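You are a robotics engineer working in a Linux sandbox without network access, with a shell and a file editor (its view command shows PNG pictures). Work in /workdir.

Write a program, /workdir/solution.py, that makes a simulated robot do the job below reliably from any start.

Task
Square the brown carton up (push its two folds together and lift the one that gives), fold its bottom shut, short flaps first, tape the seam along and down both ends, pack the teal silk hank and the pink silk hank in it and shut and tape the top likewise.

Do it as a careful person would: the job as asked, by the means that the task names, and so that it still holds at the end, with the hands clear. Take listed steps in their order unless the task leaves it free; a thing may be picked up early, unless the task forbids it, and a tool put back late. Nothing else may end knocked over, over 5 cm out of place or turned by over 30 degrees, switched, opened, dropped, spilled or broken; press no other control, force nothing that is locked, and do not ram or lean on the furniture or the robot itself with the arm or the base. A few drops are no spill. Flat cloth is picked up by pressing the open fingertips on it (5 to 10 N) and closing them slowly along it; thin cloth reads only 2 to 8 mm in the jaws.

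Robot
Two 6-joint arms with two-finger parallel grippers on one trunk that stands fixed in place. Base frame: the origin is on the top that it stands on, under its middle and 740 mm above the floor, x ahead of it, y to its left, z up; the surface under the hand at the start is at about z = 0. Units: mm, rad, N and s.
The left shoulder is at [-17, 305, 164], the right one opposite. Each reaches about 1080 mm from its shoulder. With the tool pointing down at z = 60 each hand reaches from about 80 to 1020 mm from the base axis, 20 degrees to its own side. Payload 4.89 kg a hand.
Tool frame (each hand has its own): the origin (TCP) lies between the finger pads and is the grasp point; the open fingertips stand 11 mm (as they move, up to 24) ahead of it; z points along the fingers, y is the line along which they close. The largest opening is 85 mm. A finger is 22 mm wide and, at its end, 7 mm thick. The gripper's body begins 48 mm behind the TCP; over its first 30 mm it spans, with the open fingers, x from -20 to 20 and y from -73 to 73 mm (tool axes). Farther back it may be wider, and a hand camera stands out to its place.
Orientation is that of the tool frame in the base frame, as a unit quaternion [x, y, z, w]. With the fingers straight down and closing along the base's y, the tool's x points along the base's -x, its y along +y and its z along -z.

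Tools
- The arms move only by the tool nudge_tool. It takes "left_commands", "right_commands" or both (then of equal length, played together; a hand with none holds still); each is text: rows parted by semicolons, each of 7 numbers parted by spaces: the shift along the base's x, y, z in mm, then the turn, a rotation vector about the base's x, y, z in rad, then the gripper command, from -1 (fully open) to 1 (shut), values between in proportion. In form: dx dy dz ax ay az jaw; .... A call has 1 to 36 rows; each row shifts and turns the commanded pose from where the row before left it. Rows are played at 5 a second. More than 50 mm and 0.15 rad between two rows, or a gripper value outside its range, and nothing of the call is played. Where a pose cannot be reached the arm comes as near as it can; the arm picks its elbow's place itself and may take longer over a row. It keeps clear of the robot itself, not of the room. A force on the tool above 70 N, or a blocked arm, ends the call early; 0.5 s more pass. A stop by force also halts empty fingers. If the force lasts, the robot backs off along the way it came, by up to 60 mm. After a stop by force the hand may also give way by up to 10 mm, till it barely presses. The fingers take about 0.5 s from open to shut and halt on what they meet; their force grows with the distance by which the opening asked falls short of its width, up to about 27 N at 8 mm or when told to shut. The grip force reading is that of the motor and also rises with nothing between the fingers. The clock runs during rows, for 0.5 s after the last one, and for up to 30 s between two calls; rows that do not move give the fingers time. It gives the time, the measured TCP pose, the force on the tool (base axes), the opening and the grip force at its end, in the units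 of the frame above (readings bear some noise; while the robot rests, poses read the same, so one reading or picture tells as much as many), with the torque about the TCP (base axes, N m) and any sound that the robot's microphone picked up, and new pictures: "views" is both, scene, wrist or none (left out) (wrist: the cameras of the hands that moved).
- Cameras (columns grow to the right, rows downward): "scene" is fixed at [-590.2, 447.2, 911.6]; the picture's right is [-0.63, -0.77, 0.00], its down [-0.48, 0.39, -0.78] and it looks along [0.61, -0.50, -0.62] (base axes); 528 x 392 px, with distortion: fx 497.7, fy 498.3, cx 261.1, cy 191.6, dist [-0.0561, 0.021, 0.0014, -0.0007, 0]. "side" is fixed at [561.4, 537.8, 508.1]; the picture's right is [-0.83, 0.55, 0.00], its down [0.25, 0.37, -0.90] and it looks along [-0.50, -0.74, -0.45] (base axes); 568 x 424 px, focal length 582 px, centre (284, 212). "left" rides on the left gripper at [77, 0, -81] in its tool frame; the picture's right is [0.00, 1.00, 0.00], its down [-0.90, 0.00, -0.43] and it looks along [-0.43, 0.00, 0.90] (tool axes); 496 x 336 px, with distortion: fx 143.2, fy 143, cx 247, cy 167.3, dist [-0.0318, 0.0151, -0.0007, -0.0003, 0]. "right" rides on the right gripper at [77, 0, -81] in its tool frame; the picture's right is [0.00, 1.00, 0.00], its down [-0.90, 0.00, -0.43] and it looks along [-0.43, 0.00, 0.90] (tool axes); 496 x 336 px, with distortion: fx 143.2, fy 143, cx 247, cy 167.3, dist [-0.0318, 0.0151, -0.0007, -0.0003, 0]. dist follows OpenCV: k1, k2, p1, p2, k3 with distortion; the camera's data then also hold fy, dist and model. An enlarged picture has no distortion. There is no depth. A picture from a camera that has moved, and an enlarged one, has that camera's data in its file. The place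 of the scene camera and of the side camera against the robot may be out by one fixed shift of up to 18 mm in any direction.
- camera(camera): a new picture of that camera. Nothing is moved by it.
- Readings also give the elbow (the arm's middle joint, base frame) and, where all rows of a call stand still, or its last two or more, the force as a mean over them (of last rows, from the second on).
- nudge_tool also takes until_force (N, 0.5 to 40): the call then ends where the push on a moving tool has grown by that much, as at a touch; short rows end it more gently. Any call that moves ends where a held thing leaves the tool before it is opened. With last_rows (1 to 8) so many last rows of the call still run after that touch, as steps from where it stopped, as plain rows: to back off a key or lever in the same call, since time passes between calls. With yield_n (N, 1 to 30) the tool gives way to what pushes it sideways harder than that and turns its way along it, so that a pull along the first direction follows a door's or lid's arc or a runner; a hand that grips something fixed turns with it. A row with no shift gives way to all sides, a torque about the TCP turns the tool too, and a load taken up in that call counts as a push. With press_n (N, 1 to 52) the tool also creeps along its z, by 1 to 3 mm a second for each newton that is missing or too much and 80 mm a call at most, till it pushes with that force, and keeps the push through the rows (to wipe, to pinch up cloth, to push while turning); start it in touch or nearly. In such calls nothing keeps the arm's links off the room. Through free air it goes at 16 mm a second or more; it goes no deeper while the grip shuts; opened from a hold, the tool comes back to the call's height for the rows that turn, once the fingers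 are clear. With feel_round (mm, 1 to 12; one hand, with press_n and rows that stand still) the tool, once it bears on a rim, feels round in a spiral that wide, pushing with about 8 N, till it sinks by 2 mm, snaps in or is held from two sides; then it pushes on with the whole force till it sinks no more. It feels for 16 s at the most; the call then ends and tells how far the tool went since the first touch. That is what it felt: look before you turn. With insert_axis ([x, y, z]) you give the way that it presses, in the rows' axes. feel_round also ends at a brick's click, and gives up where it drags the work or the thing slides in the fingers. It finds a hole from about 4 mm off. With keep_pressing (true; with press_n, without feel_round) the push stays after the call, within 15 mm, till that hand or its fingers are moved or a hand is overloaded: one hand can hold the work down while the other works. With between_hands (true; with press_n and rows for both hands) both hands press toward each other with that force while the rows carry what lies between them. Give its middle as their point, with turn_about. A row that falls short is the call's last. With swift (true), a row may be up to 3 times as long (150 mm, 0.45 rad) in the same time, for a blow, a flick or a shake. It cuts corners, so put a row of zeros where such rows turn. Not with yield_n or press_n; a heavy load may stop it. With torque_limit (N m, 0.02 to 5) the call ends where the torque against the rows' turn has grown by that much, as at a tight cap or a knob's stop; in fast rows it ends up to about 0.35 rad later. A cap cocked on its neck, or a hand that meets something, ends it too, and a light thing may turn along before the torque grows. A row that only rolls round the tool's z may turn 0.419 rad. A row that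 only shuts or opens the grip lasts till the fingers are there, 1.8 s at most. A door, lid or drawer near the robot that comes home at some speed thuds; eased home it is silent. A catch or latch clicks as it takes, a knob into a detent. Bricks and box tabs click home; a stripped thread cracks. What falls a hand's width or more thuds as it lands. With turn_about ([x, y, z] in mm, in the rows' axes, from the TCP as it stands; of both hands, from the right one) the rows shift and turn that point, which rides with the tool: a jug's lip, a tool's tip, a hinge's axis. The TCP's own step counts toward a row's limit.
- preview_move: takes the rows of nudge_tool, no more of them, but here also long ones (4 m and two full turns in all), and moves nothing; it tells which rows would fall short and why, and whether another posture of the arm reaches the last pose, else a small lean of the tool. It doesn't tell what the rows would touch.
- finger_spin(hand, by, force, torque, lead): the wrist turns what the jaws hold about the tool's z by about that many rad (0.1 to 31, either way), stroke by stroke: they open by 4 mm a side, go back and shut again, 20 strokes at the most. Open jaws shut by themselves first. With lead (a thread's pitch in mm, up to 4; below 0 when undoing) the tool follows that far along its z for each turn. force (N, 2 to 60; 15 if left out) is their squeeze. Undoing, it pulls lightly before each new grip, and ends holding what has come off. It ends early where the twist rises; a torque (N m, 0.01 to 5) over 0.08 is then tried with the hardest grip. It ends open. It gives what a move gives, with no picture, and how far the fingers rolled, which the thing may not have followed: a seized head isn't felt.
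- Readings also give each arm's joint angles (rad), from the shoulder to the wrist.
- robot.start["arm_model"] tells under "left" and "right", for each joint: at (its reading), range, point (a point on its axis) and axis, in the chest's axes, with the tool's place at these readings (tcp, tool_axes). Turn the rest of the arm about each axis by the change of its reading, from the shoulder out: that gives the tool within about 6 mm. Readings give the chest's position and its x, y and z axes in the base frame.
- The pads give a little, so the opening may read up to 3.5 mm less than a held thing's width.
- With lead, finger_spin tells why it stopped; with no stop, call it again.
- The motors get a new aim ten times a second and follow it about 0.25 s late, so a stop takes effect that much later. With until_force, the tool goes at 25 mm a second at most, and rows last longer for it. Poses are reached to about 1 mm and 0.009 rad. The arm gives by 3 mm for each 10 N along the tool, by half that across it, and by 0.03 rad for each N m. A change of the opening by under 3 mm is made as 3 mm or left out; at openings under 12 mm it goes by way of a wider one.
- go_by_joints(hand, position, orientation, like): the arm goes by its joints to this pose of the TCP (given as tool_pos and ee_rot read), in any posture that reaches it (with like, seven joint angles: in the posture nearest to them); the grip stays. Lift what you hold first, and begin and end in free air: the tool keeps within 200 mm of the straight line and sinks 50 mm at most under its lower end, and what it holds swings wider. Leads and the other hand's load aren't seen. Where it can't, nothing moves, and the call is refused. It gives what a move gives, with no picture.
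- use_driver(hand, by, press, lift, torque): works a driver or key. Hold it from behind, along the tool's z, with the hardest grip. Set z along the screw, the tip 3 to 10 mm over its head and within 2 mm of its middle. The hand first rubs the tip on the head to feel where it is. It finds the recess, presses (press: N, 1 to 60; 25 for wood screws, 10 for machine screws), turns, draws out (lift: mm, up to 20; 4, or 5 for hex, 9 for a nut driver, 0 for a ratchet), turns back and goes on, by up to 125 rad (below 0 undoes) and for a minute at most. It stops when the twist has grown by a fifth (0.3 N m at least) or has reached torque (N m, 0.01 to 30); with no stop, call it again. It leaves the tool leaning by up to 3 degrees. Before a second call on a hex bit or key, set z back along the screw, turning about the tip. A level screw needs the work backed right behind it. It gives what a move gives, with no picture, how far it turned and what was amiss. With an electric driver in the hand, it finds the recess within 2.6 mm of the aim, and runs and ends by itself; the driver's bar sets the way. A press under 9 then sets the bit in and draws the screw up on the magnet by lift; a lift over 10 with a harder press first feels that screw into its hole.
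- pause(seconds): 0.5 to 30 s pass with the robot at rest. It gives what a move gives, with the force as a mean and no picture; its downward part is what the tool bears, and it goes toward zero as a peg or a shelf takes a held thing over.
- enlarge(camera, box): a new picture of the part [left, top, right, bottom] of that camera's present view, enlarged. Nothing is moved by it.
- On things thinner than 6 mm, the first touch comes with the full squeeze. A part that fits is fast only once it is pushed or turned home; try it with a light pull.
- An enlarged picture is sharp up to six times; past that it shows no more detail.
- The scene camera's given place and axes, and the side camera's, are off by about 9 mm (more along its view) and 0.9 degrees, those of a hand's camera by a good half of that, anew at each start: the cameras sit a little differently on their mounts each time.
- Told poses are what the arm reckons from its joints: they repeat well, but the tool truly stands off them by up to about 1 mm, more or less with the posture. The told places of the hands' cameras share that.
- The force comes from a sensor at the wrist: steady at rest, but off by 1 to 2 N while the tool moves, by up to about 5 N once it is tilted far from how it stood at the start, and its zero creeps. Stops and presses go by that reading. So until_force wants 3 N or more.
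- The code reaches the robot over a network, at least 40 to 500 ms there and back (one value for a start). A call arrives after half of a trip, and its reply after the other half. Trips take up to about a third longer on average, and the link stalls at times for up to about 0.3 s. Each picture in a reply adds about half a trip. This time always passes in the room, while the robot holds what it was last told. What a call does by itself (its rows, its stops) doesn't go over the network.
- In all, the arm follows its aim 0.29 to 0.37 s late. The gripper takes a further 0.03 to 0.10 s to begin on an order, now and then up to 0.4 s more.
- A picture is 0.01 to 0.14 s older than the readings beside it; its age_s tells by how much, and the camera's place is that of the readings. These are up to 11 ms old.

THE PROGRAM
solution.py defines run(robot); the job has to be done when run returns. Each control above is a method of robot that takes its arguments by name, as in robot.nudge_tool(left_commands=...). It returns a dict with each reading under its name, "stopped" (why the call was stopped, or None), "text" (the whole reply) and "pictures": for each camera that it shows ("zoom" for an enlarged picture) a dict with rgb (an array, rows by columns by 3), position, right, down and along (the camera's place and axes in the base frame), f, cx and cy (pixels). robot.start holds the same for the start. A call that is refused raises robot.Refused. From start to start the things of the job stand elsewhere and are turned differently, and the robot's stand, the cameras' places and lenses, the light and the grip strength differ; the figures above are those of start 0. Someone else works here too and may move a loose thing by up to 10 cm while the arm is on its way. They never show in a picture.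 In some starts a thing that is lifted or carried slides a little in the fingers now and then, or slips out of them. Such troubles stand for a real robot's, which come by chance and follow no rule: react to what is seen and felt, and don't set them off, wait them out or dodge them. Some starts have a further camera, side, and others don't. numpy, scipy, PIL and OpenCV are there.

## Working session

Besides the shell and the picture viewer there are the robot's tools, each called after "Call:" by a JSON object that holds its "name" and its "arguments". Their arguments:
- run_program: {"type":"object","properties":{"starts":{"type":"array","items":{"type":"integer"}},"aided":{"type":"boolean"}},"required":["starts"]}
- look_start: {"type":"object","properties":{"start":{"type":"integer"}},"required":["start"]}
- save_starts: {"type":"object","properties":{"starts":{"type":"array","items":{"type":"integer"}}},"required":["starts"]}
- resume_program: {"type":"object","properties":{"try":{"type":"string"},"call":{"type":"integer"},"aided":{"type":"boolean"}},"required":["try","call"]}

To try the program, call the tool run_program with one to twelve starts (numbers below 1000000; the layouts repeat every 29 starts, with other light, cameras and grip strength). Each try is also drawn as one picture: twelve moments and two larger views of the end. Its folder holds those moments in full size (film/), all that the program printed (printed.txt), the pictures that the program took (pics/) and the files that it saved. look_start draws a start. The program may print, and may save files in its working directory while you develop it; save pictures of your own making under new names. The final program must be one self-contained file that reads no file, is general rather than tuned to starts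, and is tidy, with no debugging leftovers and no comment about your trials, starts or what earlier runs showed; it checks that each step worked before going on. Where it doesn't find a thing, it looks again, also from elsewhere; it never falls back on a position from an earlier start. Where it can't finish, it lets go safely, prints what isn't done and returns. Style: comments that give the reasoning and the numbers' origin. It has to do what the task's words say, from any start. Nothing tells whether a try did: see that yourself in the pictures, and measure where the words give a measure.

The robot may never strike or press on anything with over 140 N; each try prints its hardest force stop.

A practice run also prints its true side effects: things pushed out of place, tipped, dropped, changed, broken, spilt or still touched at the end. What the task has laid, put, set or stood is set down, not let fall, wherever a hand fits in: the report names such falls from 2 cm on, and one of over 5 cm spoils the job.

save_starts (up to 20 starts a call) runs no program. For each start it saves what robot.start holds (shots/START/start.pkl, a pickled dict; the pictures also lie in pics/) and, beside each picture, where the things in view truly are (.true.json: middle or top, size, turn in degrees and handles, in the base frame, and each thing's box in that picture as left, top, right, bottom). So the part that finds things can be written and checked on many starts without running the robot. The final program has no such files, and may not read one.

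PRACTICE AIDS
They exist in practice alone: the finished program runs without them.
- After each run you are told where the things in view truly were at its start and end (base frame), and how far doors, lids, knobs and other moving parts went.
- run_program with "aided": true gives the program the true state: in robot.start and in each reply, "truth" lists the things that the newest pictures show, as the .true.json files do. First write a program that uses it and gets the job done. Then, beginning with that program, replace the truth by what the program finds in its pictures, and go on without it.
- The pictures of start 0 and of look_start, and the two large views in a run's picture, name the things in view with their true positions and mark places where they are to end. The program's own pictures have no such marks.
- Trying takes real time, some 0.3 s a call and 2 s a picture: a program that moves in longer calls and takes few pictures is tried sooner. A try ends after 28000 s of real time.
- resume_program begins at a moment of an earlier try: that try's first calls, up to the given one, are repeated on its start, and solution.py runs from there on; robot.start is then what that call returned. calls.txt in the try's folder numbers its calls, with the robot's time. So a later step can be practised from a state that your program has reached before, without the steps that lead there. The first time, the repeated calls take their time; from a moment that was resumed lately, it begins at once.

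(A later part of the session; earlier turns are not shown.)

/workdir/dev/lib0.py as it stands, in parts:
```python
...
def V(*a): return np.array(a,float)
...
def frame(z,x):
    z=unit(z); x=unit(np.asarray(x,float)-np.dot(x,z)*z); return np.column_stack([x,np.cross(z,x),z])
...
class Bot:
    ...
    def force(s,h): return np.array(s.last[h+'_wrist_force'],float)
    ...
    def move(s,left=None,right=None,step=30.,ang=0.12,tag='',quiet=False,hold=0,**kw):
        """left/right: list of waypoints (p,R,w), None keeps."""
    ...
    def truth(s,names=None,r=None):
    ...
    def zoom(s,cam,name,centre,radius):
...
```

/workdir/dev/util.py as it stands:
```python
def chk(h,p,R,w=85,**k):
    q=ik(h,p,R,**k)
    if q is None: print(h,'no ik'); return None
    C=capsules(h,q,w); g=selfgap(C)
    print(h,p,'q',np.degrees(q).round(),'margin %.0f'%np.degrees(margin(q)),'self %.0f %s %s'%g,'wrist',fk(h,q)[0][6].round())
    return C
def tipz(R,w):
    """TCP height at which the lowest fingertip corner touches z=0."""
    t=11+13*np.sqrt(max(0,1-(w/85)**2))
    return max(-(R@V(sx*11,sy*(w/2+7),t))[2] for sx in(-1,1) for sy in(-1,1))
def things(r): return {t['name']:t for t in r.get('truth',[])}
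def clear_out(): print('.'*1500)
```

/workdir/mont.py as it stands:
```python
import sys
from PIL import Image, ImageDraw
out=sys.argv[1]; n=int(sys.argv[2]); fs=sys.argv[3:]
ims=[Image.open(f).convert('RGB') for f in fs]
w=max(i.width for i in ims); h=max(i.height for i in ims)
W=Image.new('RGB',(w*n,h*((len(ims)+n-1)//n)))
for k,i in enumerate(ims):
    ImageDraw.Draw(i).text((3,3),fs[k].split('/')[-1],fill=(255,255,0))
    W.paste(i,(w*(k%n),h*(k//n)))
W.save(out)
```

Call:
{"name": "run_program", "arguments": {"starts": [1], "aided": true}}

```text
start 1: the program ran to its end; ended at 52 s after 32 calls; force stops 0; side effects: post carton right is still touched; post carton back is still touched; post carton left is still touched; post carton back bottom is still touched; picture: runs/007_start1/film.png
truly, at the start (base frame, mm): brown carton middle [180.0, -176.0, 2.0], turned -76.0 degrees; teal silk hank middle [229.0, 68.0, 27.0], turned -160.0 degrees; brown carton inside top [142.0, -186.0, 79.0], turned -76.0 degrees; pink silk hank middle [200.0, 149.0, 27.0], turned -160.0 degrees; carton leaflet middle [468.0, -302.0, 133.0], turned -84.0 degrees; brown carton left top flap middle [249.0, -122.0, 8.0], turned to 0.0 degrees (shut 90.0, open 0.0); brown carton front top flap middle [261.0, -155.0, 2.0], turned to 0.0 degrees (shut 90.0, open 0.0); order board middle [214.0, 108.0, 3.0], turned 110.0 degrees; brown carton left wall middle [171.0, -142.0, 8.0], turned to 2.0 degrees (shut 90.0, open 0.0); brown carton back top flap middle [298.0, -300.0, 11.0], turned to 0.0 degrees (shut 90.0, open 0.0)
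truly, at the end (base frame, mm): brown carton middle [176.0, -159.0, 2.0], turned -75.0 degrees; teal silk hank middle [229.0, 68.0, 27.0], turned -160.0 degrees; brown carton inside top [138.0, -169.0, 78.0], turned -75.0 degrees; pink silk hank middle [200.0, 149.0, 27.0], turned -160.0 degrees; brown carton left wall middle [167.0, -123.0, 20.0], turned to 11.1 degrees (shut 90.0, open 0.0); brown carton right top flap middle [300.0, -316.0, 16.0], turned to -0.0 degrees (shut 90.0, open 0.0); brown carton left top flap middle [244.0, -103.0, 20.0], turned to 0.0 degrees (shut 90.0, open 0.0); brown carton left bottom flap middle [90.0, -143.0, 20.0], turned to 0.0 degrees (shut 90.0, open 0.0); brown carton back wall middle [213.0, -301.0, 34.0], turned to 169.0 degrees (shut 90.0, open 0.0); brown carton right bottom flap middle [145.0, -357.0, 16.0], turned to -0.5 degrees (shut 90.0, open 0.0); brown carton back top flap middle [295.0, -280.0, 34.0], turned to 0.0 degrees (shut 90.0, open 0.0); brown carton front top flap middle [257.0, -137.0, 2.0], turned to 0.1 degrees (shut 90.0, open 0.0); brown carton front bottom flap middle [95.0, -180.0, 2.0], turned to 0.1 degrees (shut 90.0, open 0.0); brown carton back bottom flap middle [132.0, -322.0, 33.0], turned to 1.3 degrees (shut 90.0, open 0.0); order board middle [214.0, 108.0, 3.0], turned 110.0 degrees; red tape gun middle [149.0, -588.0, 29.0], turned -17.0 degrees
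truly, parts that move: brown carton left top flap turns from 90 (shut) to 0 (open) degrees: 0 at the start, 0 to 0 on the way, 0 at the end; brown carton front top flap turns from 90 (shut) to 0 (open) degrees: 0 at the start, 0 to 0.1 on the way, 0.1 at the end; brown carton left wall turns from 90 (shut) to 0 (open) degrees: 2 at the start, 2 to 11.1 on the way, 11.1 at the end; brown carton back top flap turns from 90 (shut) to 0 (open) degrees: 0 at the start, 0 to 0 on the way, 0 at the end; left window sash turns from 0 (shut) to 80 (open) degrees: 0 at the start, 0 to 0 on the way, 0 at the end; brown carton left bottom flap turns from 90 (shut) to 0 (open) degrees: 0 at the start, 0 to 0 on the way, 0 at the end; brown carton front bottom flap turns from 90 (shut) to 0 (open) degrees: 0 at the start, 0 to 0.1 on the way, 0.1 at the end; brown carton back wall turns from 90 (shut) to 0 (open) degrees: 178 at the start, 169 to 178 on the way, 169 at the end
.0] yaw-76.0 tiltNone; left wall=6; back wall=174;
[36] more | r [ 252.8 -424.    38. ] e[ 2.5 -7.4  3.3] a2.0 F[  6.3 -32.6   2.2] w0.0
[-6.2 28.1  7.2] [147.9 -48.3  24. ]
    T  brown carton inside: [139.0, -175.0, 79.0] yaw-76.0 tiltNone; left wall=7; back wall=173;
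[37] more | r [ 252.6 -422.9   39.1] e[ 2.7 -7.7  3.4] a2.1 F[  5.7 -35.2   2.3] w0.0
[-6.6 30.5  8. ] [147.8 -47.6  23.9]
    T  brown carton inside: [139.0, -174.0, 79.0] yaw-75.0 tiltNone; left wall=7; back wall=173;
[39] more | r [ 252.7 -422.3   40.3] e[ 3.1 -8.6  3.6] a2.3 F[  6.1 -36.9   3.1] w0.0
[-6.5 32.1  8.4] [147.7 -47.1  24. ]
    T  brown carton inside: [139.0, -173.0, 79.0] yaw-75.0 tiltNone; left wall=7; back wall=173;
[40] more | r [ 252.5 -421.4   41.6] e[ 3.3 -9.1  3.9] a2.4 F[  7.4 -39.8   3.5] w0.0
[-7.4 33.8  9.1] [147.2 -46.3  24.2]
    T  brown carton inside: [139.0, -173.0, 79.0] yaw-75.0 tiltNone; left wall=8; back wall=172;
[42] more | r [ 252.1 -420.4   43.1] e[ 3.2 -9.6  4.4] a2.6 F[  8.2 -41.6   3.6] w0.0
[-7.9 35.7  9.3] [147.2 -45.8  24.1]
    T  brown carton inside: [139.0, -172.0, 79.0] yaw-75.0 tiltNone; left wall=8; back wall=172;
[44] more | r [ 252.2 -419.4   44.1] e[  3.7 -10.    4.4] a2.7 F[  9.4 -44.8   5.2] w0.0
[-8.3 38.  10.1] [146.9 -45.1  24.3]
    T  brown carton inside: [139.0, -171.0, 78.0] yaw-75.0 tiltNone; left wall=9; back wall=171;
[45] more | r [ 252.3 -418.3   45.7] e[  4.2 -10.4   5. ] a2.8 F[  8.9 -46.3   5.7] w0.0
[-8.9 39.5 10.2] [146.7 -44.7  24.1]
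    T  brown carton inside: [138.0, -171.0, 78.0] yaw-75.0 tiltNone; left wall=10; back wall=170;
[47] more | r [ 252.2 -417.3   46.8] e[  4.4 -10.8   5.1] a3.0 F[ 10.1 -49.5   5.9] w0.0
[-9.  42.5 10.9] [146.5 -43.6  24.1]
    T  brown carton inside: [138.0, -170.0, 78.0] yaw-75.0 tiltNone; left wall=10; back wall=170;
[48] more | r [ 252.2 -416.6   48.2] e[  4.8 -11.6   5.5] a3.1 F[ 10.4 -52.8   6.9] w0.0
[-9.9 44.6 11.7] [146.3 -43.1  23.9]
    T  brown carton inside: [138.0, -170.0, 78.0] yaw-75.0 tiltNone; left wall=10; back wall=170;
[50] more | r [ 251.9 -416.    49.1] e[  4.9 -12.5   5.4] a3.2 F[ 10.6 -54.6   5.6] w0.0
[-10.1  45.3  11.8] [146.2 -42.9  23.9]
    T  brown carton inside: [138.0, -169.0, 78.0] yaw-75.0 tiltNone; left wall=11; back wall=169;
[52] more | r [ 251.7 -415.1   49.8] e[  5.  -13.    5.1] a3.5 F[ 12.8 -57.4   5.6] w0.0
[-11.2  47.1  12.9] [146.  -42.6  24.1]
    T  brown carton inside: [138.0, -169.0, 78.0] yaw-75.0 tiltNone; left wall=11; back wall=169;
```

```bash
cd /workdir; cat runs/007_start1/printed.txt | cut -c1-150 | paste - - - | cut -c1-260; tail -2 runs/007_start1/calls.txt
```

```text
[1]  | l [474.3 -14.4 339.8] e[ 0.1 -0.3 -0.2] a0.0 F[-0.5 -0.1 -0.3] w85.1 | r [ 611.7 -506.1  339.5] e[ 0.  -0.2 -0.5] a0.0 F[-0.3  0.1  0.2] w85.1	[5]  | l [147.8 -47.7 300.7] e[-0.3  0.2  0.7] a0.3 F[ 0.2  0.  -0.1] w39.6 | r [ 329.3 -450.   330.1] e[-0.7 
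[10]  | l [148.1 -48.   24.3] e[ 0.  -0.1  0.8] a0.2 F[-0.1 -0.2  0.6] w39.6 | r [ 256.8 -446.    25.6] e[-1.1  1.2  0.9] a0.0 F[-1.5  0.1  0.9] w0.0	[12]  | l [149.9 -56.8  24.1] e[-0.3 -0.1  0.6] a0.4 F[ 0.   0.2 -0.2] w39.6 | r [ 255.  -437.6   25.6] e[-0.7
[-0.1  0.   0. ] [150.  -56.7  24.1]	    T  brown carton inside: [142.0, -186.0, 79.0] yaw-76.0 tiltNone; left wall=2; back wall=178;	[15] more | r [ 254.3 -435.    25.4] e[-0.7  0.6  0.7] a0.2 F[-1.  -2.6  0.5] w0.0
[-0.1  1.6 -0.1] [149.9 -56.4  24.1]	    T  brown carton inside: [141.0, -184.0, 79.0] yaw-76.0 tiltNone; left wall=2; back wall=178;	[17] more | r [ 254.  -433.8   25.7] e[-0.7  0.3  1. ] a0.2 F[-0.8 -3.9  0. ] w0.0
[-0.8  3.5  0.4] [149.8 -55.8  24.1]	    T  brown carton inside: [141.0, -183.0, 79.0] yaw-76.0 tiltNone; left wall=2; back wall=178;	[18] more | r [ 254.  -433.3   25.6] e[-0.3 -0.7  0.9] a0.4 F[-0.5 -6.7  0.5] w0.0
[-0.7  5.4  0.7] [149.8 -55.2  24. ]	    T  brown carton inside: [141.0, -182.0, 79.0] yaw-76.0 tiltNone; left wall=2; back wall=178;	[20] more | r [ 253.7 -432.3   25.9] e[-0.2 -1.1  1.2] a0.6 F[ 0.1 -9.2  0.2] w0.0
[-1.3  7.8  1.6] [149.5 -54.4  23.9]	    T  brown carton inside: [141.0, -181.0, 79.0] yaw-76.0 tiltNone; left wall=2; back wall=178;	[21] more | r [ 253.5 -431.7   27.1] e[-0.1 -2.   1.4] a0.7 F[  0.4 -10.8  -0.3] w0.0
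[-1.6  9.5  2.3] [149.4 -53.9  23.9]	    T  brown carton inside: [140.0, -181.0, 79.0] yaw-76.0 tiltNone; left wall=2; back wall=178;	[23] more | r [ 254.  -430.7   28.3] e[ 0.8 -2.4  1.6] a0.8 F[  1.3 -12.9  -0.3] w0.0
[-2.6 12.   3.2] [149.1 -53.2  24.1]	    T  brown carton inside: [140.0, -179.0, 79.0] yaw-76.0 tiltNone; left wall=2; back wall=178;	[25] more | r [ 253.2 -429.8   29.1] e[ 0.4 -3.   1.4] a1.1 F[  1.4 -15.4  -0.5] w0.0
[-2.6 13.8  3.5] [149.  -52.5  24.1]	    T  brown carton inside: [140.0, -179.0, 79.0] yaw-76.0 tiltNone; left wall=2; back wall=178;	[26] more | r [ 253.1 -428.9   30.6] e[ 0.6 -3.5  1.9] a1.1 F[  2.6 -18.9  -0.1] w0.0
[-3.5 17.   4.2] [148.8 -51.7  24. ]	    T  brown carton inside: [140.0, -177.0, 80.0] yaw-76.0 tiltNone; left wall=2; back wall=178;	[28] more | r [ 253.1 -428.2   31.4] e[ 1.  -4.3  1.7] a1.3 F[  3.2 -21.2   0.5] w0.0
[-3.5 18.4  4.7] [148.7 -51.2  24. ]	    T  brown carton inside: [140.0, -178.0, 79.0] yaw-76.0 tiltNone; left wall=4; back wall=176;	[29] more | r [ 253.  -427.1   33. ] e[ 1.2 -4.6  2.3] a1.5 F[  3.6 -23.8   0.3] w0.0
[-4.5 20.4  5.2] [148.5 -50.5  24. ]	    T  brown carton inside: [140.0, -177.0, 79.0] yaw-76.0 tiltNone; left wall=5; back wall=175;	[31] more | r [ 252.7 -426.6   34.3] e[ 1.3 -5.6  2.6] a1.7 F[  4.  -26.    0.9] w0.0
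[-4.9 22.6  5.8] [148.4 -50.   24. ]	    T  brown carton inside: [140.0, -177.0, 79.0] yaw-76.0 tiltNone; left wall=5; back wall=175;	[32] more | r [ 253.2 -425.4   35.2] e[ 2.2 -5.8  2.5] a1.8 F[  4.8 -28.1   1.1] w0.0
[-5.3 25.4  6.8] [148.2 -49.3  24. ]	    T  brown carton inside: [140.0, -176.0, 79.0] yaw-75.0 tiltNone; left wall=6; back wall=174;	[34] more | r [ 252.7 -425.    36.9] e[ 2.  -6.9  3.2] a1.9 F[  5.2 -30.3   1.4] w0.0
[-5.3 26.2  6.6] [148.2 -49.   24. ]	    T  brown carton inside: [139.0, -175.0, 79.0] yaw-76.0 tiltNone; left wall=6; back wall=174;	[36] more | r [ 252.8 -424.    38. ] e[ 2.5 -7.4  3.3] a2.0 F[  6.3 -32.6   2.2] w0.0
[-6.2 28.1  7.2] [147.9 -48.3  24. ]	    T  brown carton inside: [139.0, -175.0, 79.0] yaw-76.0 tiltNone; left wall=7; back wall=173;	[37] more | r [ 252.6 -422.9   39.1] e[ 2.7 -7.7  3.4] a2.1 F[  5.7 -35.2   2.3] w0.0
[-6.6 30.5  8. ] [147.8 -47.6  23.9]	    T  brown carton inside: [139.0, -174.0, 79.0] yaw-75.0 tiltNone; left wall=7; back wall=173;	[39] more | r [ 252.7 -422.3   40.3] e[ 3.1 -8.6  3.6] a2.3 F[  6.1 -36.9   3.1] w0.0
[-6.5 32.1  8.4] [147.7 -47.1  24. ]	    T  brown carton inside: [139.0, -173.0, 79.0] yaw-75.0 tiltNone; left wall=7; back wall=173;	[40] more | r [ 252.5 -421.4   41.6] e[ 3.3 -9.1  3.9] a2.4 F[  7.4 -39.8   3.5] w0.0
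[-7.4 33.8  9.1] [147.2 -46.3  24.2]	    T  brown carton inside: [139.0, -173.0, 79.0] yaw-75.0 tiltNone; left wall=8; back wall=172;	[42] more | r [ 252.1 -420.4   43.1] e[ 3.2 -9.6  4.4] a2.6 F[  8.2 -41.6   3.6] w0.0
[-7.9 35.7  9.3] [147.2 -45.8  24.1]	    T  brown carton inside: [139.0, -172.0, 79.0] yaw-75.0 tiltNone; left wall=8; back wall=172;	[44] more | r [ 252.2 -419.4   44.1] e[  3.7 -10.    4.4] a2.7 F[  9.4 -44.8   5.2] w0.0
[-8.3 38.  10.1] [146.9 -45.1  24.3]	    T  brown carton inside: [139.0, -171.0, 78.0] yaw-75.0 tiltNone; left wall=9; back wall=171;	[45] more | r [ 252.3 -418.3   45.7] e[  4.2 -10.4   5. ] a2.8 F[  8.9 -46.3   5.7] w0.0
[-8.9 39.5 10.2] [146.7 -44.7  24.1]	    T  brown carton inside: [138.0, -171.0, 78.0] yaw-75.0 tiltNone; left wall=10; back wall=170;	[47] more | r [ 252.2 -417.3   46.8] e[  4.4 -10.8   5.1] a3.0 F[ 10.1 -49.5   5.9] w0.0
[-9.  42.5 10.9] [146.5 -43.6  24.1]	    T  brown carton inside: [138.0, -170.0, 78.0] yaw-75.0 tiltNone; left wall=10; back wall=170;	[48] more | r [ 252.2 -416.6   48.2] e[  4.8 -11.6   5.5] a3.1 F[ 10.4 -52.8   6.9] w0.0
[-9.9 44.6 11.7] [146.3 -43.1  23.9]	    T  brown carton inside: [138.0, -170.0, 78.0] yaw-75.0 tiltNone; left wall=10; back wall=170;	[50] more | r [ 251.9 -416.    49.1] e[  4.9 -12.5   5.4] a3.2 F[ 10.6 -54.6   5.6] w0.0
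[-10.1  45.3  11.8] [146.2 -42.9  23.9]	    T  brown carton inside: [138.0, -169.0, 78.0] yaw-75.0 tiltNone; left wall=11; back wall=169;	[52] more | r [ 251.7 -415.1   49.8] e[  5.  -13.    5.1] a3.5 F[ 12.8 -57.4   5.6] w0.0
[-11.2  47.1  12.9] [146.  -42.6  24.1]	    T  brown carton inside: [138.0, -169.0, 78.0] yaw-75.0 tiltNone; left wall=11; back wall=169;	
31 51.6 s nudge_tool
32 52.0 s enlarge
```

```bash
cd /workdir/dev && cat >> util.py <<'E'
def run(robot):
    try: main(robot)
    finally: print((' '*150+'\n')*22)
def ang(b,k='back wall'):
    t=things(b.last).get('brown carton '+k); return t and t['now']
E
cat > show <<'E'
#!/bin/bash
cd /workdir; d=$(ls -d runs/* | sort -V | tail -1); echo $d; grep -v '^ *$' $d/printed.txt | cut -c1-${W:-230}; tail -1 $d/calls.txt
ls $d/a*.png >/dev/null 2>&1 && python3 mont.py /tmp/m.png ${1:-3} $(ls -v $d/a*.png); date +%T
E
chmod +x show
cat > e.py <<'E'
def main(robot):
    b=Bot(robot); T=things(robot.start)['brown carton']
    c=V(*T['centre']); c[2]=0; a=np.radians(T['yaw']); e=V(np.cos(a),np.sin(a),0); t=np.cross(Z,e)
    A=c-110*e; B=c+110*e; C=c+260*e
    RL=frame(-Z,-e); RR=frame(-Z-0.6*t,-e); RR=frame(-Z-0.6*t,e)
    pl=A-e*22+Z*(tipz(RL,40)+1); pr=C+e*22+Z*(tipz(RR,0)+0.5)+t*10
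    b.move(left=(b.p['left']*V(1,1,0)+Z*340,),right=(b.p['right']*V(1,1,0)+Z*340,),quiet=1)
    b.move(left=(pl*V(1,1,0)+Z*300,RL,40),right=(V(330,-450,330),RR,0),quiet=1)
    b.move(left=(pl+Z*10,),right=(pr+Z*10,),quiet=1)
    b.move(left=(pl,),right=(pr,),step=4,quiet=1)
    b.zoom('side','a0',c+75*e+Z*50,200)
    b.move(left=(pl+e*12,),right=(pr-e*24,),step=3)
    p0=b.p['right'].copy()
    def arc(d): r=np.radians(d); return p0+150*(np.cos(r)-1)*e+150*np.sin(r)*Z+e*np.interp(d,[5,30],[0,7])
    for d in (4,10,20,30,40,50,60,70):
        b.move(right=(arc(d),),step=6,hold=2,tag=str(d)); print('   ',b.force('left'),ang(b))
        if d in (20,50,70): b.zoom('side','a%d'%d,c+50*e+Z*70,200)
    b.truth(['brown'],b.lastpic)
    for i in range(4):
        b.move(right=(b.p['right']+e*6,),step=3,hold=2); print('   ',b.force('left'),ang(b))
    b.zoom('side','a99',c+50*e+Z*70,200)
E
./mk lib0.py kin.py util.py e.py
```

```text
(no output)
```

Call:
{"name": "run_program", "arguments": {"starts": [1], "aided": true}}

```text
start 1: the program ran to its end; ended at 41 s after 22 calls; force stops 0; side effects: none; picture: runs/008_start1/film.png
truly, at the start (base frame, mm): brown carton middle [180.0, -176.0, 2.0], turned -76.0 degrees; teal silk hank middle [229.0, 68.0, 27.0], turned -160.0 degrees; brown carton inside top [142.0, -186.0, 79.0], turned -76.0 degrees; pink silk hank middle [200.0, 149.0, 27.0], turned -160.0 degrees; carton leaflet middle [468.0, -302.0, 133.0], turned -84.0 degrees; brown carton left top flap middle [249.0, -122.0, 8.0], turned to 0.0 degrees (shut 90.0, open 0.0); brown carton front top flap middle [261.0, -155.0, 2.0], turned to 0.0 degrees (shut 90.0, open 0.0); order board middle [214.0, 108.0, 3.0], turned 110.0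 degrees; brown carton left wall middle [171.0, -142.0, 8.0], turned to 2.0 degrees (shut 90.0, open 0.0); brown carton back top flap middle [298.0, -300.0, 11.0], turned to 0.0 degrees (shut 90.0, open 0.0)
truly, at the end (base frame, mm): brown carton middle [180.0, -178.0, 2.0], turned -76.0 degrees; teal silk hank middle [229.0, 68.0, 27.0], turned -160.0 degrees; brown carton inside top [142.0, -187.0, 79.0], turned -76.0 degrees; pink silk hank middle [200.0, 149.0, 27.0], turned -160.0 degrees; brown carton left wall middle [172.0, -144.0, 8.0], turned to 2.0 degrees (shut 90.0, open 0.0); brown carton left top flap middle [249.0, -124.0, 8.0], turned to -0.0 degrees (shut 90.0, open 0.0); brown carton left bottom flap middle [94.0, -163.0, 9.0], turned to -1.0 degrees (shut 90.0, open 0.0); brown carton front top flap middle [262.0, -157.0, 2.0], turned to 0.4 degrees (shut 90.0, open 0.0); brown carton front bottom flap middle [99.0, -198.0, 2.0], turned to 1.0 degrees (shut 90.0, open 0.0); brown carton back wall middle [217.0, -323.0, 11.0], turned to 178.0 degrees (shut 90.0, open 0.0); brown carton back top flap middle [299.0, -302.0, 11.0], turned to 0.1 degrees (shut 90.0, open 0.0); brown carton right top flap middle [303.0, -337.0, 5.0], turned to 0.3 degrees (shut 90.0, open 0.0); order board middle [214.0, 108.0, 3.0], turned 110.0 degrees; brown carton back bottom flap middle [136.0, -344.0, 11.0], turned to -0.3 degrees (shut 90.0, open 0.0); carton leaflet middle [468.0, -302.0, 133.0], turned -84.0 degrees; red tape gun middle [149.0, -588.0, 29.0], turned -17.0 degrees
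truly, parts that move: brown carton left top flap turns from 90 (shut) to 0 (open) degrees: 0 at the start, 0 to 0 on the way, -0 at the end; brown carton front top flap turns from 90 (shut) to 0 (open) degrees: 0 at the start, 0 to 0.4 on the way, 0.4 at the end; brown carton left wall turns from 90 (shut) to 0 (open) degrees: 2 at the start, 2 to 10.5 on the way, 2 at the end; brown carton back top flap turns from 90 (shut) to 0 (open) degrees: 0 at the start, 0 to 0.1 on the way, 0.1 at the end; left window sash turns from 0 (shut) to 80 (open) degrees: 0 at the start, 0 to 0 on the way, 0 at the end; brown carton left bottom flap turns from 90 (shut) to 0 (open) degrees: 0 at the start, -1 to 0 on the way, -1 at the end; brown carton front bottom flap turns from 90 (shut) to 0 (open) degrees: 0 at the start, 0 to 1 on the way, 1 at the end; brown carton back wall turns from 90 (shut) to 0 (open) degrees: 178 at the start, 169.5 to 178 on the way, 178 at the end
```

```bash
/workdir/dev/show
```

```text
runs/008_start1
[14]  | l [149.4 -53.5  23.8] e[-1.6  6.1  0.3] a1.3 F[-4.4 23.4  7.1] w40.9 | r [ 254.7 -430.2   27. ] e[ 2.6 -6.3  2.3] a1.5 F[  4.6 -25.9  -0.4] w0.0
[15] 4 | r [ 254.8 -429.6   37.3] e[ 2.8 -6.   2.2] a1.3 F[  4.1 -22.9   0.7] w0.0
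    [-4.4 23.6  7.4] 173.7
[17] 10 | r [ 254.  -427.9   51. ] e[ 2.1 -4.8  0.3] a1.4 F[  3.9 -22.2  -6.1] w0.0
    [-4.8 24.3  6.8] 169.5
[20] 20 | r [ 250.9 -418.7   77. ] e[-0.   0.5  1. ] a0.1 F[-1.7 -0.4  0.5] w0.0
    [-0.2  0.6  0.3] 178.0
[23] 30 | r [ 248.4 -410.6  100.8] e[-0.6  0.6  1.1] a0.1 F[-1.6  0.3 -0.8] w0.0
    [-0.3  0.1  0.4] 178.0
[25] 40 | r [ 245.3 -395.8  122.1] e[-0.   0.9  1. ] a0.1 F[-1.1 -0.5  0.2] w0.0
    [-0.3  0.4  0.3] 178.0
[27] 50 | r [ 241.2 -378.   140.7] e[0.4 0.7 1.1] a0.1 F[-1.3  0.   0.1] w0.0
    [-0.2  0.4  0.4] 178.0
[30] 60 | r [ 235.9 -357.   156. ] e[0.2 0.9 1.4] a0.2 F[-2.  -0.8 -0.6] w0.0
    [0.  0.4 0.3] 178.0
[33] 70 | r [ 230.5 -334.3  166.5] e[0.6 0.6 0.9] a0.2 F[-1.8 -0.8  0.4] w0.0
    [-0.3  0.3  0.4] 178.0
    T  brown carton: [180.0, -178.0, 2.0] yaw-76.0 tilt0; brown carton inside: [142.0, -187.0, 79.0] yaw-76.0 tiltNone; left wall=2; left top flap=-0; left bottom flap=-1; front top flap=0; front bottom flap=1; back wall=178; back
[35]  | r [ 231.3 -340.2  166.5] e[-0.1  0.6  0.9] a0.1 F[-2.6  0.   0.3] w0.0
    [-0.3  0.2  0.5] 178.0
[37]  | r [ 233.5 -345.8  166.4] e[0.7 0.8 0.8] a0.2 F[-2.2 -0.2 -0.5] w0.0
    [-0.2  0.4  0.4] 178.0
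[39]  | r [ 234.  -351.2  166.3] e[-0.3  1.2  0.7] a0.2 F[-1.8  0.2  0.7] w0.0
    [-0.1  0.3  0.3] 178.0
[40]  | r [ 236.1 -357.3  166.3] e[0.4 0.9 0.7] a0.1 F[-1.1  0.2  0.2] w0.0
    [-0.4  0.4  0.3] 178.0
22 40.9 s enlarge
04:11:32
```

View /tmp/m.png

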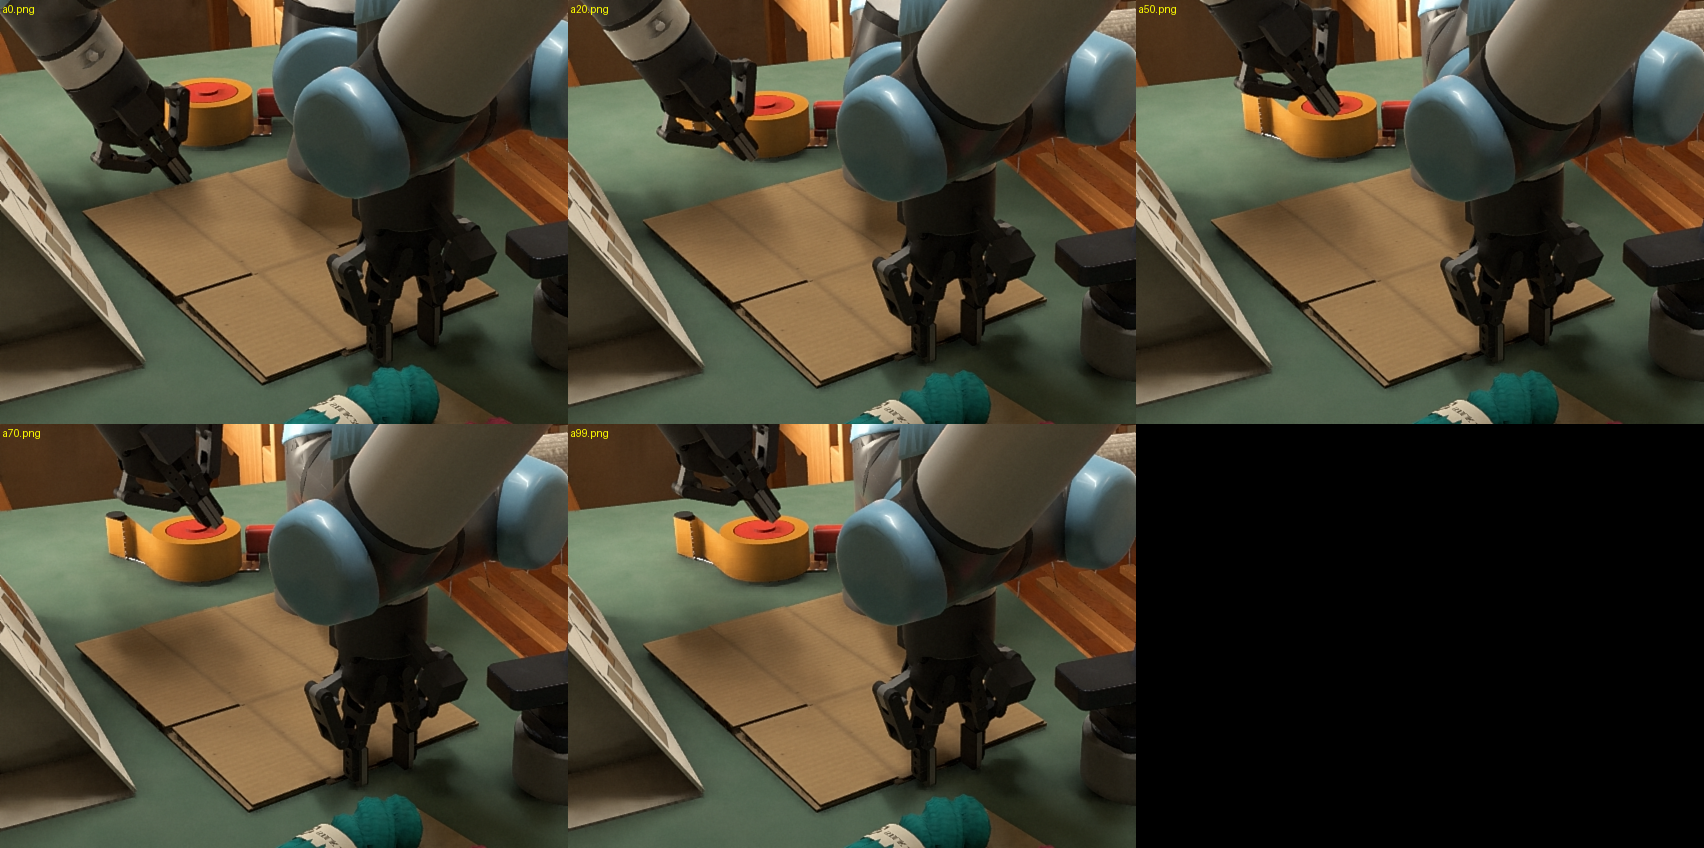

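```bash
cd /workdir/dev && sed -i 's/RR=frame(-Z-0.6\*t,e)/RR=frame(-Z-0.7*t,e)/' e.py && sed -i "s/    b.move(left=(b.p\['left'\]\*V/    chk('right',pr,RR,0)\n&/" e.py && ./mk lib0.py kin.py util.py e.py
```

```text
(no output)
```

Call:
{"name": "run_program", "arguments": {"starts": [8], "aided": true}}

```text
start 8: the program crashed; ended at 0 s after 0 calls; force stops 0; side effects: none; picture: runs/009_start8/film.png
truly, at the start (base frame, mm): teal silk hank middle [187.0, 208.0, 27.0], turned 5.0 degrees; brown carton inside top [168.0, -72.0, 79.0], turned -95.0 degrees; pink silk hank middle [195.0, 123.0, 27.0], turned 5.0 degrees; carton leaflet middle [504.0, -201.0, 133.0], turned -94.0 degrees; blue towel middle [290.0, 366.0, 26.0], its own corners [[234.0, 280.0, 9.0], [267.0, 335.0, 1.0], [325.0, 450.0, 1.0], [230.0, 330.0, 14.0]], 16% lying open; brown carton left top flap middle [290.0, -47.0, 8.0], turned to 0.0 degrees (shut 90.0, open 0.0); brown carton front top flap middle [291.0, -82.0, 2.0], turned to 0.0 degrees (shut 90.0, open 0.0); brown carton back top flap middle [278.0, -232.0, 11.0], turned to 0.0 degrees (shut 90.0, open 0.0)
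truly, at the end (base frame, mm): teal silk hank middle [187.0, 208.0, 27.0], turned 5.0 degrees; brown carton inside top [168.0, -72.0, 79.0], turned -95.0 degrees; pink silk hank middle [195.0, 123.0, 27.0], turned 5.0 degrees; carton leaflet middle [504.0, -201.0, 133.0], turned -94.0 degrees; blue towel middle [290.0, 366.0, 26.0], its own corners [[234.0, 280.0, 9.0], [267.0, 335.0, 1.0], [325.0, 450.0, 1.0], [230.0, 330.0, 14.0]], 16% lying open; brown carton left top flap middle [290.0, -47.0, 8.0], turned to 0.0 degrees (shut 90.0, open 0.0); brown carton front top flap middle [291.0, -82.0, 2.0], turned to 0.0 degrees (shut 90.0, open 0.0); brown carton back top flap middle [278.0, -232.0, 11.0], turned to 0.0 degrees (shut 90.0, open 0.0)
truly, parts that move: brown carton left top flap turns from 90 (shut) to 0 (open) degrees: 0 at the start, 0 to 0 on the way, 0 at the end; brown carton front top flap turns from 90 (shut) to 0 (open) degrees: 0 at the start, 0 to 0 on the way, 0 at the end; brown carton back top flap turns from 90 (shut) to 0 (open) degrees: 0 at the start, 0 to 0 on the way, 0 at the end
                         
                                                                                                                                                      
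                                                                                                                                                      
                                                                                                                                                      
                                                                                                                                                      
                                                                                                                                                      
                                                                                                                                                      
                                                                                                                                                      
                                                                                                                                                      
                                                                                                                                                      
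                                                                                                                                                      
                                                                                                                                                      
                                                                                                                                                      
                                                                                                                                                      

Traceback (most recent call last):
  File "solution.py", line 156, in run
    try: main(robot)
         ~~~~^^^^^^^
  File "solution.py", line 161, in main
    b=Bot(robot); T=things(robot.start)['brown carton']
                    ~~~~~~~~~~~~~~~~~~~^^^^^^^^^^^^^^^^
KeyError: 'brown carton'
```

```bash
/workdir/dev/show
```

```text
runs/009_start8
Traceback (most recent call last):
  File "solution.py", line 156, in run
    try: main(robot)
         ~~~~^^^^^^^
  File "solution.py", line 161, in main
    b=Bot(robot); T=things(robot.start)['brown carton']
                    ~~~~~~~~~~~~~~~~~~~^^^^^^^^^^^^^^^^
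KeyError: 'brown carton'
04:12:12tail: cannot open 'runs/009_start8/calls.txt' for reading: No such file or directory
```

View /tmp/m.png

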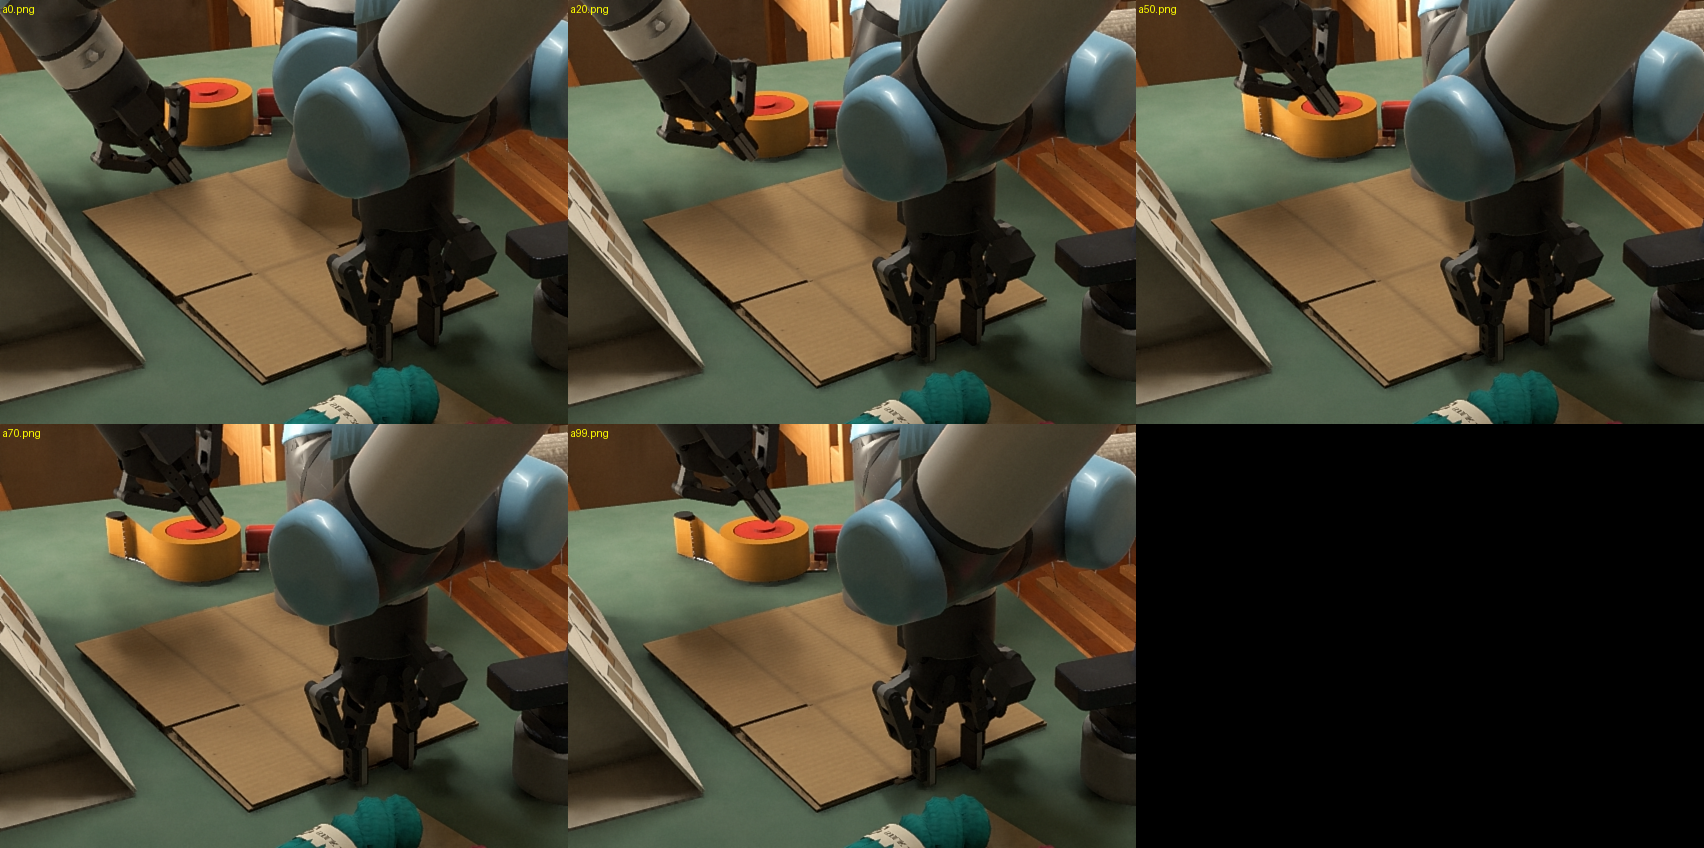

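```bash
cd /workdir/dev && python3 - <<'E'
s=open('e.py').read()
s=s.replace("['brown carton']","['brown carton inside']").replace("    A=c-110*e;","    c=c+39.5*t; A=c-110*e;")
s=s.replace("pl=A-e*22","pl=A-e*15").replace("pl+e*12","pl+e*5")
open('e.py','w').write(s)
s=open('util.py').read()
s=s.replace("""    t=things(b.last).get('brown carton '+k); return t and t['now']""","""    return {n[13:]:t['now'] for n,t in things(b.last).items() if n.endswith('wall')}""")
open('util.py','w').write(s)
s=open('show').read()
s=s.replace("ls $d/a*","python3 -c \"from PIL import Image; Image.new('RGB',(8,8)).save('/tmp/m.png')\"\nls $d/a*",1)
open('show','w').write(s)
E
./mk lib0.py kin.py util.py e.py
```

```text
(no output)
```

Call:
{"name": "run_program", "arguments": {"starts": [8], "aided": true}}

```text
start 8: the program crashed; ended at 0 s after 0 calls; force stops 0; side effects: none; picture: runs/010_start8/film.png
truly, at the start (base frame, mm): teal silk hank middle [187.0, 208.0, 27.0], turned 5.0 degrees; brown carton inside top [168.0, -72.0, 79.0], turned -95.0 degrees; pink silk hank middle [195.0, 123.0, 27.0], turned 5.0 degrees; carton leaflet middle [504.0, -201.0, 133.0], turned -94.0 degrees; blue towel middle [290.0, 366.0, 26.0], its own corners [[234.0, 280.0, 9.0], [267.0, 335.0, 1.0], [325.0, 450.0, 1.0], [230.0, 330.0, 14.0]], 16% lying open; brown carton left top flap middle [290.0, -47.0, 8.0], turned to 0.0 degrees (shut 90.0, open 0.0); brown carton front top flap middle [291.0, -82.0, 2.0], turned to 0.0 degrees (shut 90.0, open 0.0); brown carton back top flap middle [278.0, -232.0, 11.0], turned to 0.0 degrees (shut 90.0, open 0.0)
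truly, at the end (base frame, mm): teal silk hank middle [187.0, 208.0, 27.0], turned 5.0 degrees; brown carton inside top [168.0, -72.0, 79.0], turned -95.0 degrees; pink silk hank middle [195.0, 123.0, 27.0], turned 5.0 degrees; carton leaflet middle [504.0, -201.0, 133.0], turned -94.0 degrees; blue towel middle [290.0, 366.0, 26.0], its own corners [[234.0, 280.0, 9.0], [267.0, 335.0, 1.0], [325.0, 450.0, 1.0], [230.0, 330.0, 14.0]], 16% lying open; brown carton left top flap middle [290.0, -47.0, 8.0], turned to 0.0 degrees (shut 90.0, open 0.0); brown carton front top flap middle [291.0, -82.0, 2.0], turned to 0.0 degrees (shut 90.0, open 0.0); brown carton back top flap middle [278.0, -232.0, 11.0], turned to 0.0 degrees (shut 90.0, open 0.0)
truly, parts that move: brown carton left top flap turns from 90 (shut) to 0 (open) degrees: 0 at the start, 0 to 0 on the way, 0 at the end; brown carton front top flap turns from 90 (shut) to 0 (open) degrees: 0 at the start, 0 to 0 on the way, 0 at the end; brown carton back top flap turns from 90 (shut) to 0 (open) degrees: 0 at the start, 0 to 0 on the way, 0 at the end
                       
                                                                                                                                                      
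                                                                                                                                                      
                                                                                                                                                      
                                                                                                                                                      
                                                                                                                                                      
                                                                                                                                                      
                                                                                                                                                      
                                                                                                                                                      
                                                                                                                                                      
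                                                                                                                                                      
                                                                                                                                                      
                                                                                                                                                      
                                                                                                                                                      

Traceback (most recent call last):
  File "solution.py", line 156, in run
    try: main(robot)
         ~~~~^^^^^^^
  File "solution.py", line 162, in main
    c=V(*T['centre']); c[2]=0; a=np.radians(T['yaw']); e=V(np.cos(a),np.sin(a),0); t=np.cross(Z,e)
         ~^^^^^^^^^^
KeyError: 'centre'
```

```bash
/workdir/dev/show
```

```text
runs/010_start8
Traceback (most recent call last):
  File "solution.py", line 156, in run
    try: main(robot)
         ~~~~^^^^^^^
  File "solution.py", line 162, in main
    c=V(*T['centre']); c[2]=0; a=np.radians(T['yaw']); e=V(np.cos(a),np.sin(a),0); t=np.cross(Z,e)
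         ~^^^^^^^^^^
KeyError: 'centre'
04:12:42tail: cannot open 'runs/010_start8/calls.txt' for reading: No such file or directory
```

View /tmp/m.png

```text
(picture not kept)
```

```bash
cd /workdir/dev && sed -i "s/T\['centre'\]/T['top']/" e.py && ./mk lib0.py kin.py util.py e.py
```

```text
(no output)
```

Call:
{"name": "run_program", "arguments": {"starts": [8], "aided": true}}

```text
start 8: the program ran to its end; ended at 35 s after 22 calls; force stops 1, the hardest at 80 N; side effects: none; picture: runs/011_start8/film.png
truly, at the start (base frame, mm): teal silk hank middle [187.0, 208.0, 27.0], turned 5.0 degrees; brown carton inside top [168.0, -72.0, 79.0], turned -95.0 degrees; pink silk hank middle [195.0, 123.0, 27.0], turned 5.0 degrees; carton leaflet middle [504.0, -201.0, 133.0], turned -94.0 degrees; blue towel middle [290.0, 366.0, 26.0], its own corners [[234.0, 280.0, 9.0], [267.0, 335.0, 1.0], [325.0, 450.0, 1.0], [230.0, 330.0, 14.0]], 16% lying open; brown carton left top flap middle [290.0, -47.0, 8.0], turned to 0.0 degrees (shut 90.0, open 0.0); brown carton front top flap middle [291.0, -82.0, 2.0], turned to 0.0 degrees (shut 90.0, open 0.0); brown carton back top flap middle [278.0, -232.0, 11.0], turned to 0.0 degrees (shut 90.0, open 0.0)
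truly, at the end (base frame, mm): brown carton middle [207.0, -67.0, 2.0], turned -94.0 degrees; teal silk hank middle [187.0, 208.0, 27.0], turned 5.0 degrees; brown carton inside top [168.0, -64.0, 79.0], turned -94.0 degrees; pink silk hank middle [195.0, 123.0, 27.0], turned 5.0 degrees; brown carton left wall middle [210.0, -32.0, 11.0], turned to 3.8 degrees (shut 90.0, open 0.0); order board middle [191.0, 165.0, 3.0], turned -85.0 degrees; brown carton left top flap middle [289.0, -38.0, 11.0], turned to 0.0 degrees (shut 90.0, open 0.0); brown carton left bottom flap middle [130.0, -26.0, 11.0], turned to -1.1 degrees (shut 90.0, open 0.0); brown carton front top flap middle [291.0, -73.0, 2.0], turned to 0.0 degrees (shut 90.0, open 0.0); brown carton front bottom flap middle [123.0, -61.0, 2.0], turned to 0.8 degrees (shut 90.0, open 0.0); brown carton back wall middle [196.0, -216.0, 16.0], turned to 176.2 degrees (shut 90.0, open 0.0); brown carton right wall middle [194.0, -252.0, 7.0], turned to 3.8 degrees (shut 90.0, open 0.0); brown carton right top flap middle [273.0, -257.0, 7.0], turned to -0.1 degrees (shut 90.0, open 0.0); brown carton back top flap middle [280.0, -222.0, 16.0], turned to 0.0 degrees (shut 90.0, open 0.0); brown carton right bottom flap middle [114.0, -246.0, 7.0], turned to -0.0 degrees (shut 90.0, open 0.0); brown carton back bottom flap middle [113.0, -210.0, 16.0], turned to -0.5 degrees (shut 90.0, open 0.0)
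truly, parts that move: brown carton left top flap turns from 90 (shut) to 0 (open) degrees: 0 at the start, 0 to 0 on the way, 0 at the end; brown carton front top flap turns from 90 (shut) to 0 (open) degrees: 0 at the start, 0 to 0 on the way, 0 at the end; brown carton back top flap turns from 90 (shut) to 0 (open) degrees: 0 at the start, 0 to 0 on the way, 0 at the end; brown carton left wall turns from 90 (shut) to 0 (open) degrees: 2 at the start, 2 to 30.3 on the way, 3.8 at the end; brown carton left bottom flap turns from 90 (shut) to 0 (open) degrees: 0 at the start, -2.2 to 0 on the way, -1.1 at the end; brown carton front bottom flap turns from 90 (shut) to 0 (open) degrees: 0 at the start, 0 to 4.2 on the way, 0.8 at the end; brown carton right top flap turns from 90 (shut) to 0 (open) degrees: -0 at the start, -0.1 to -0 on the way, -0.1 at the end; brown carton back wall turns from 90 (shut) to 0 (open) degrees: 178 at the start, 149.8 to 178 on the way, 176.2 at the end
```

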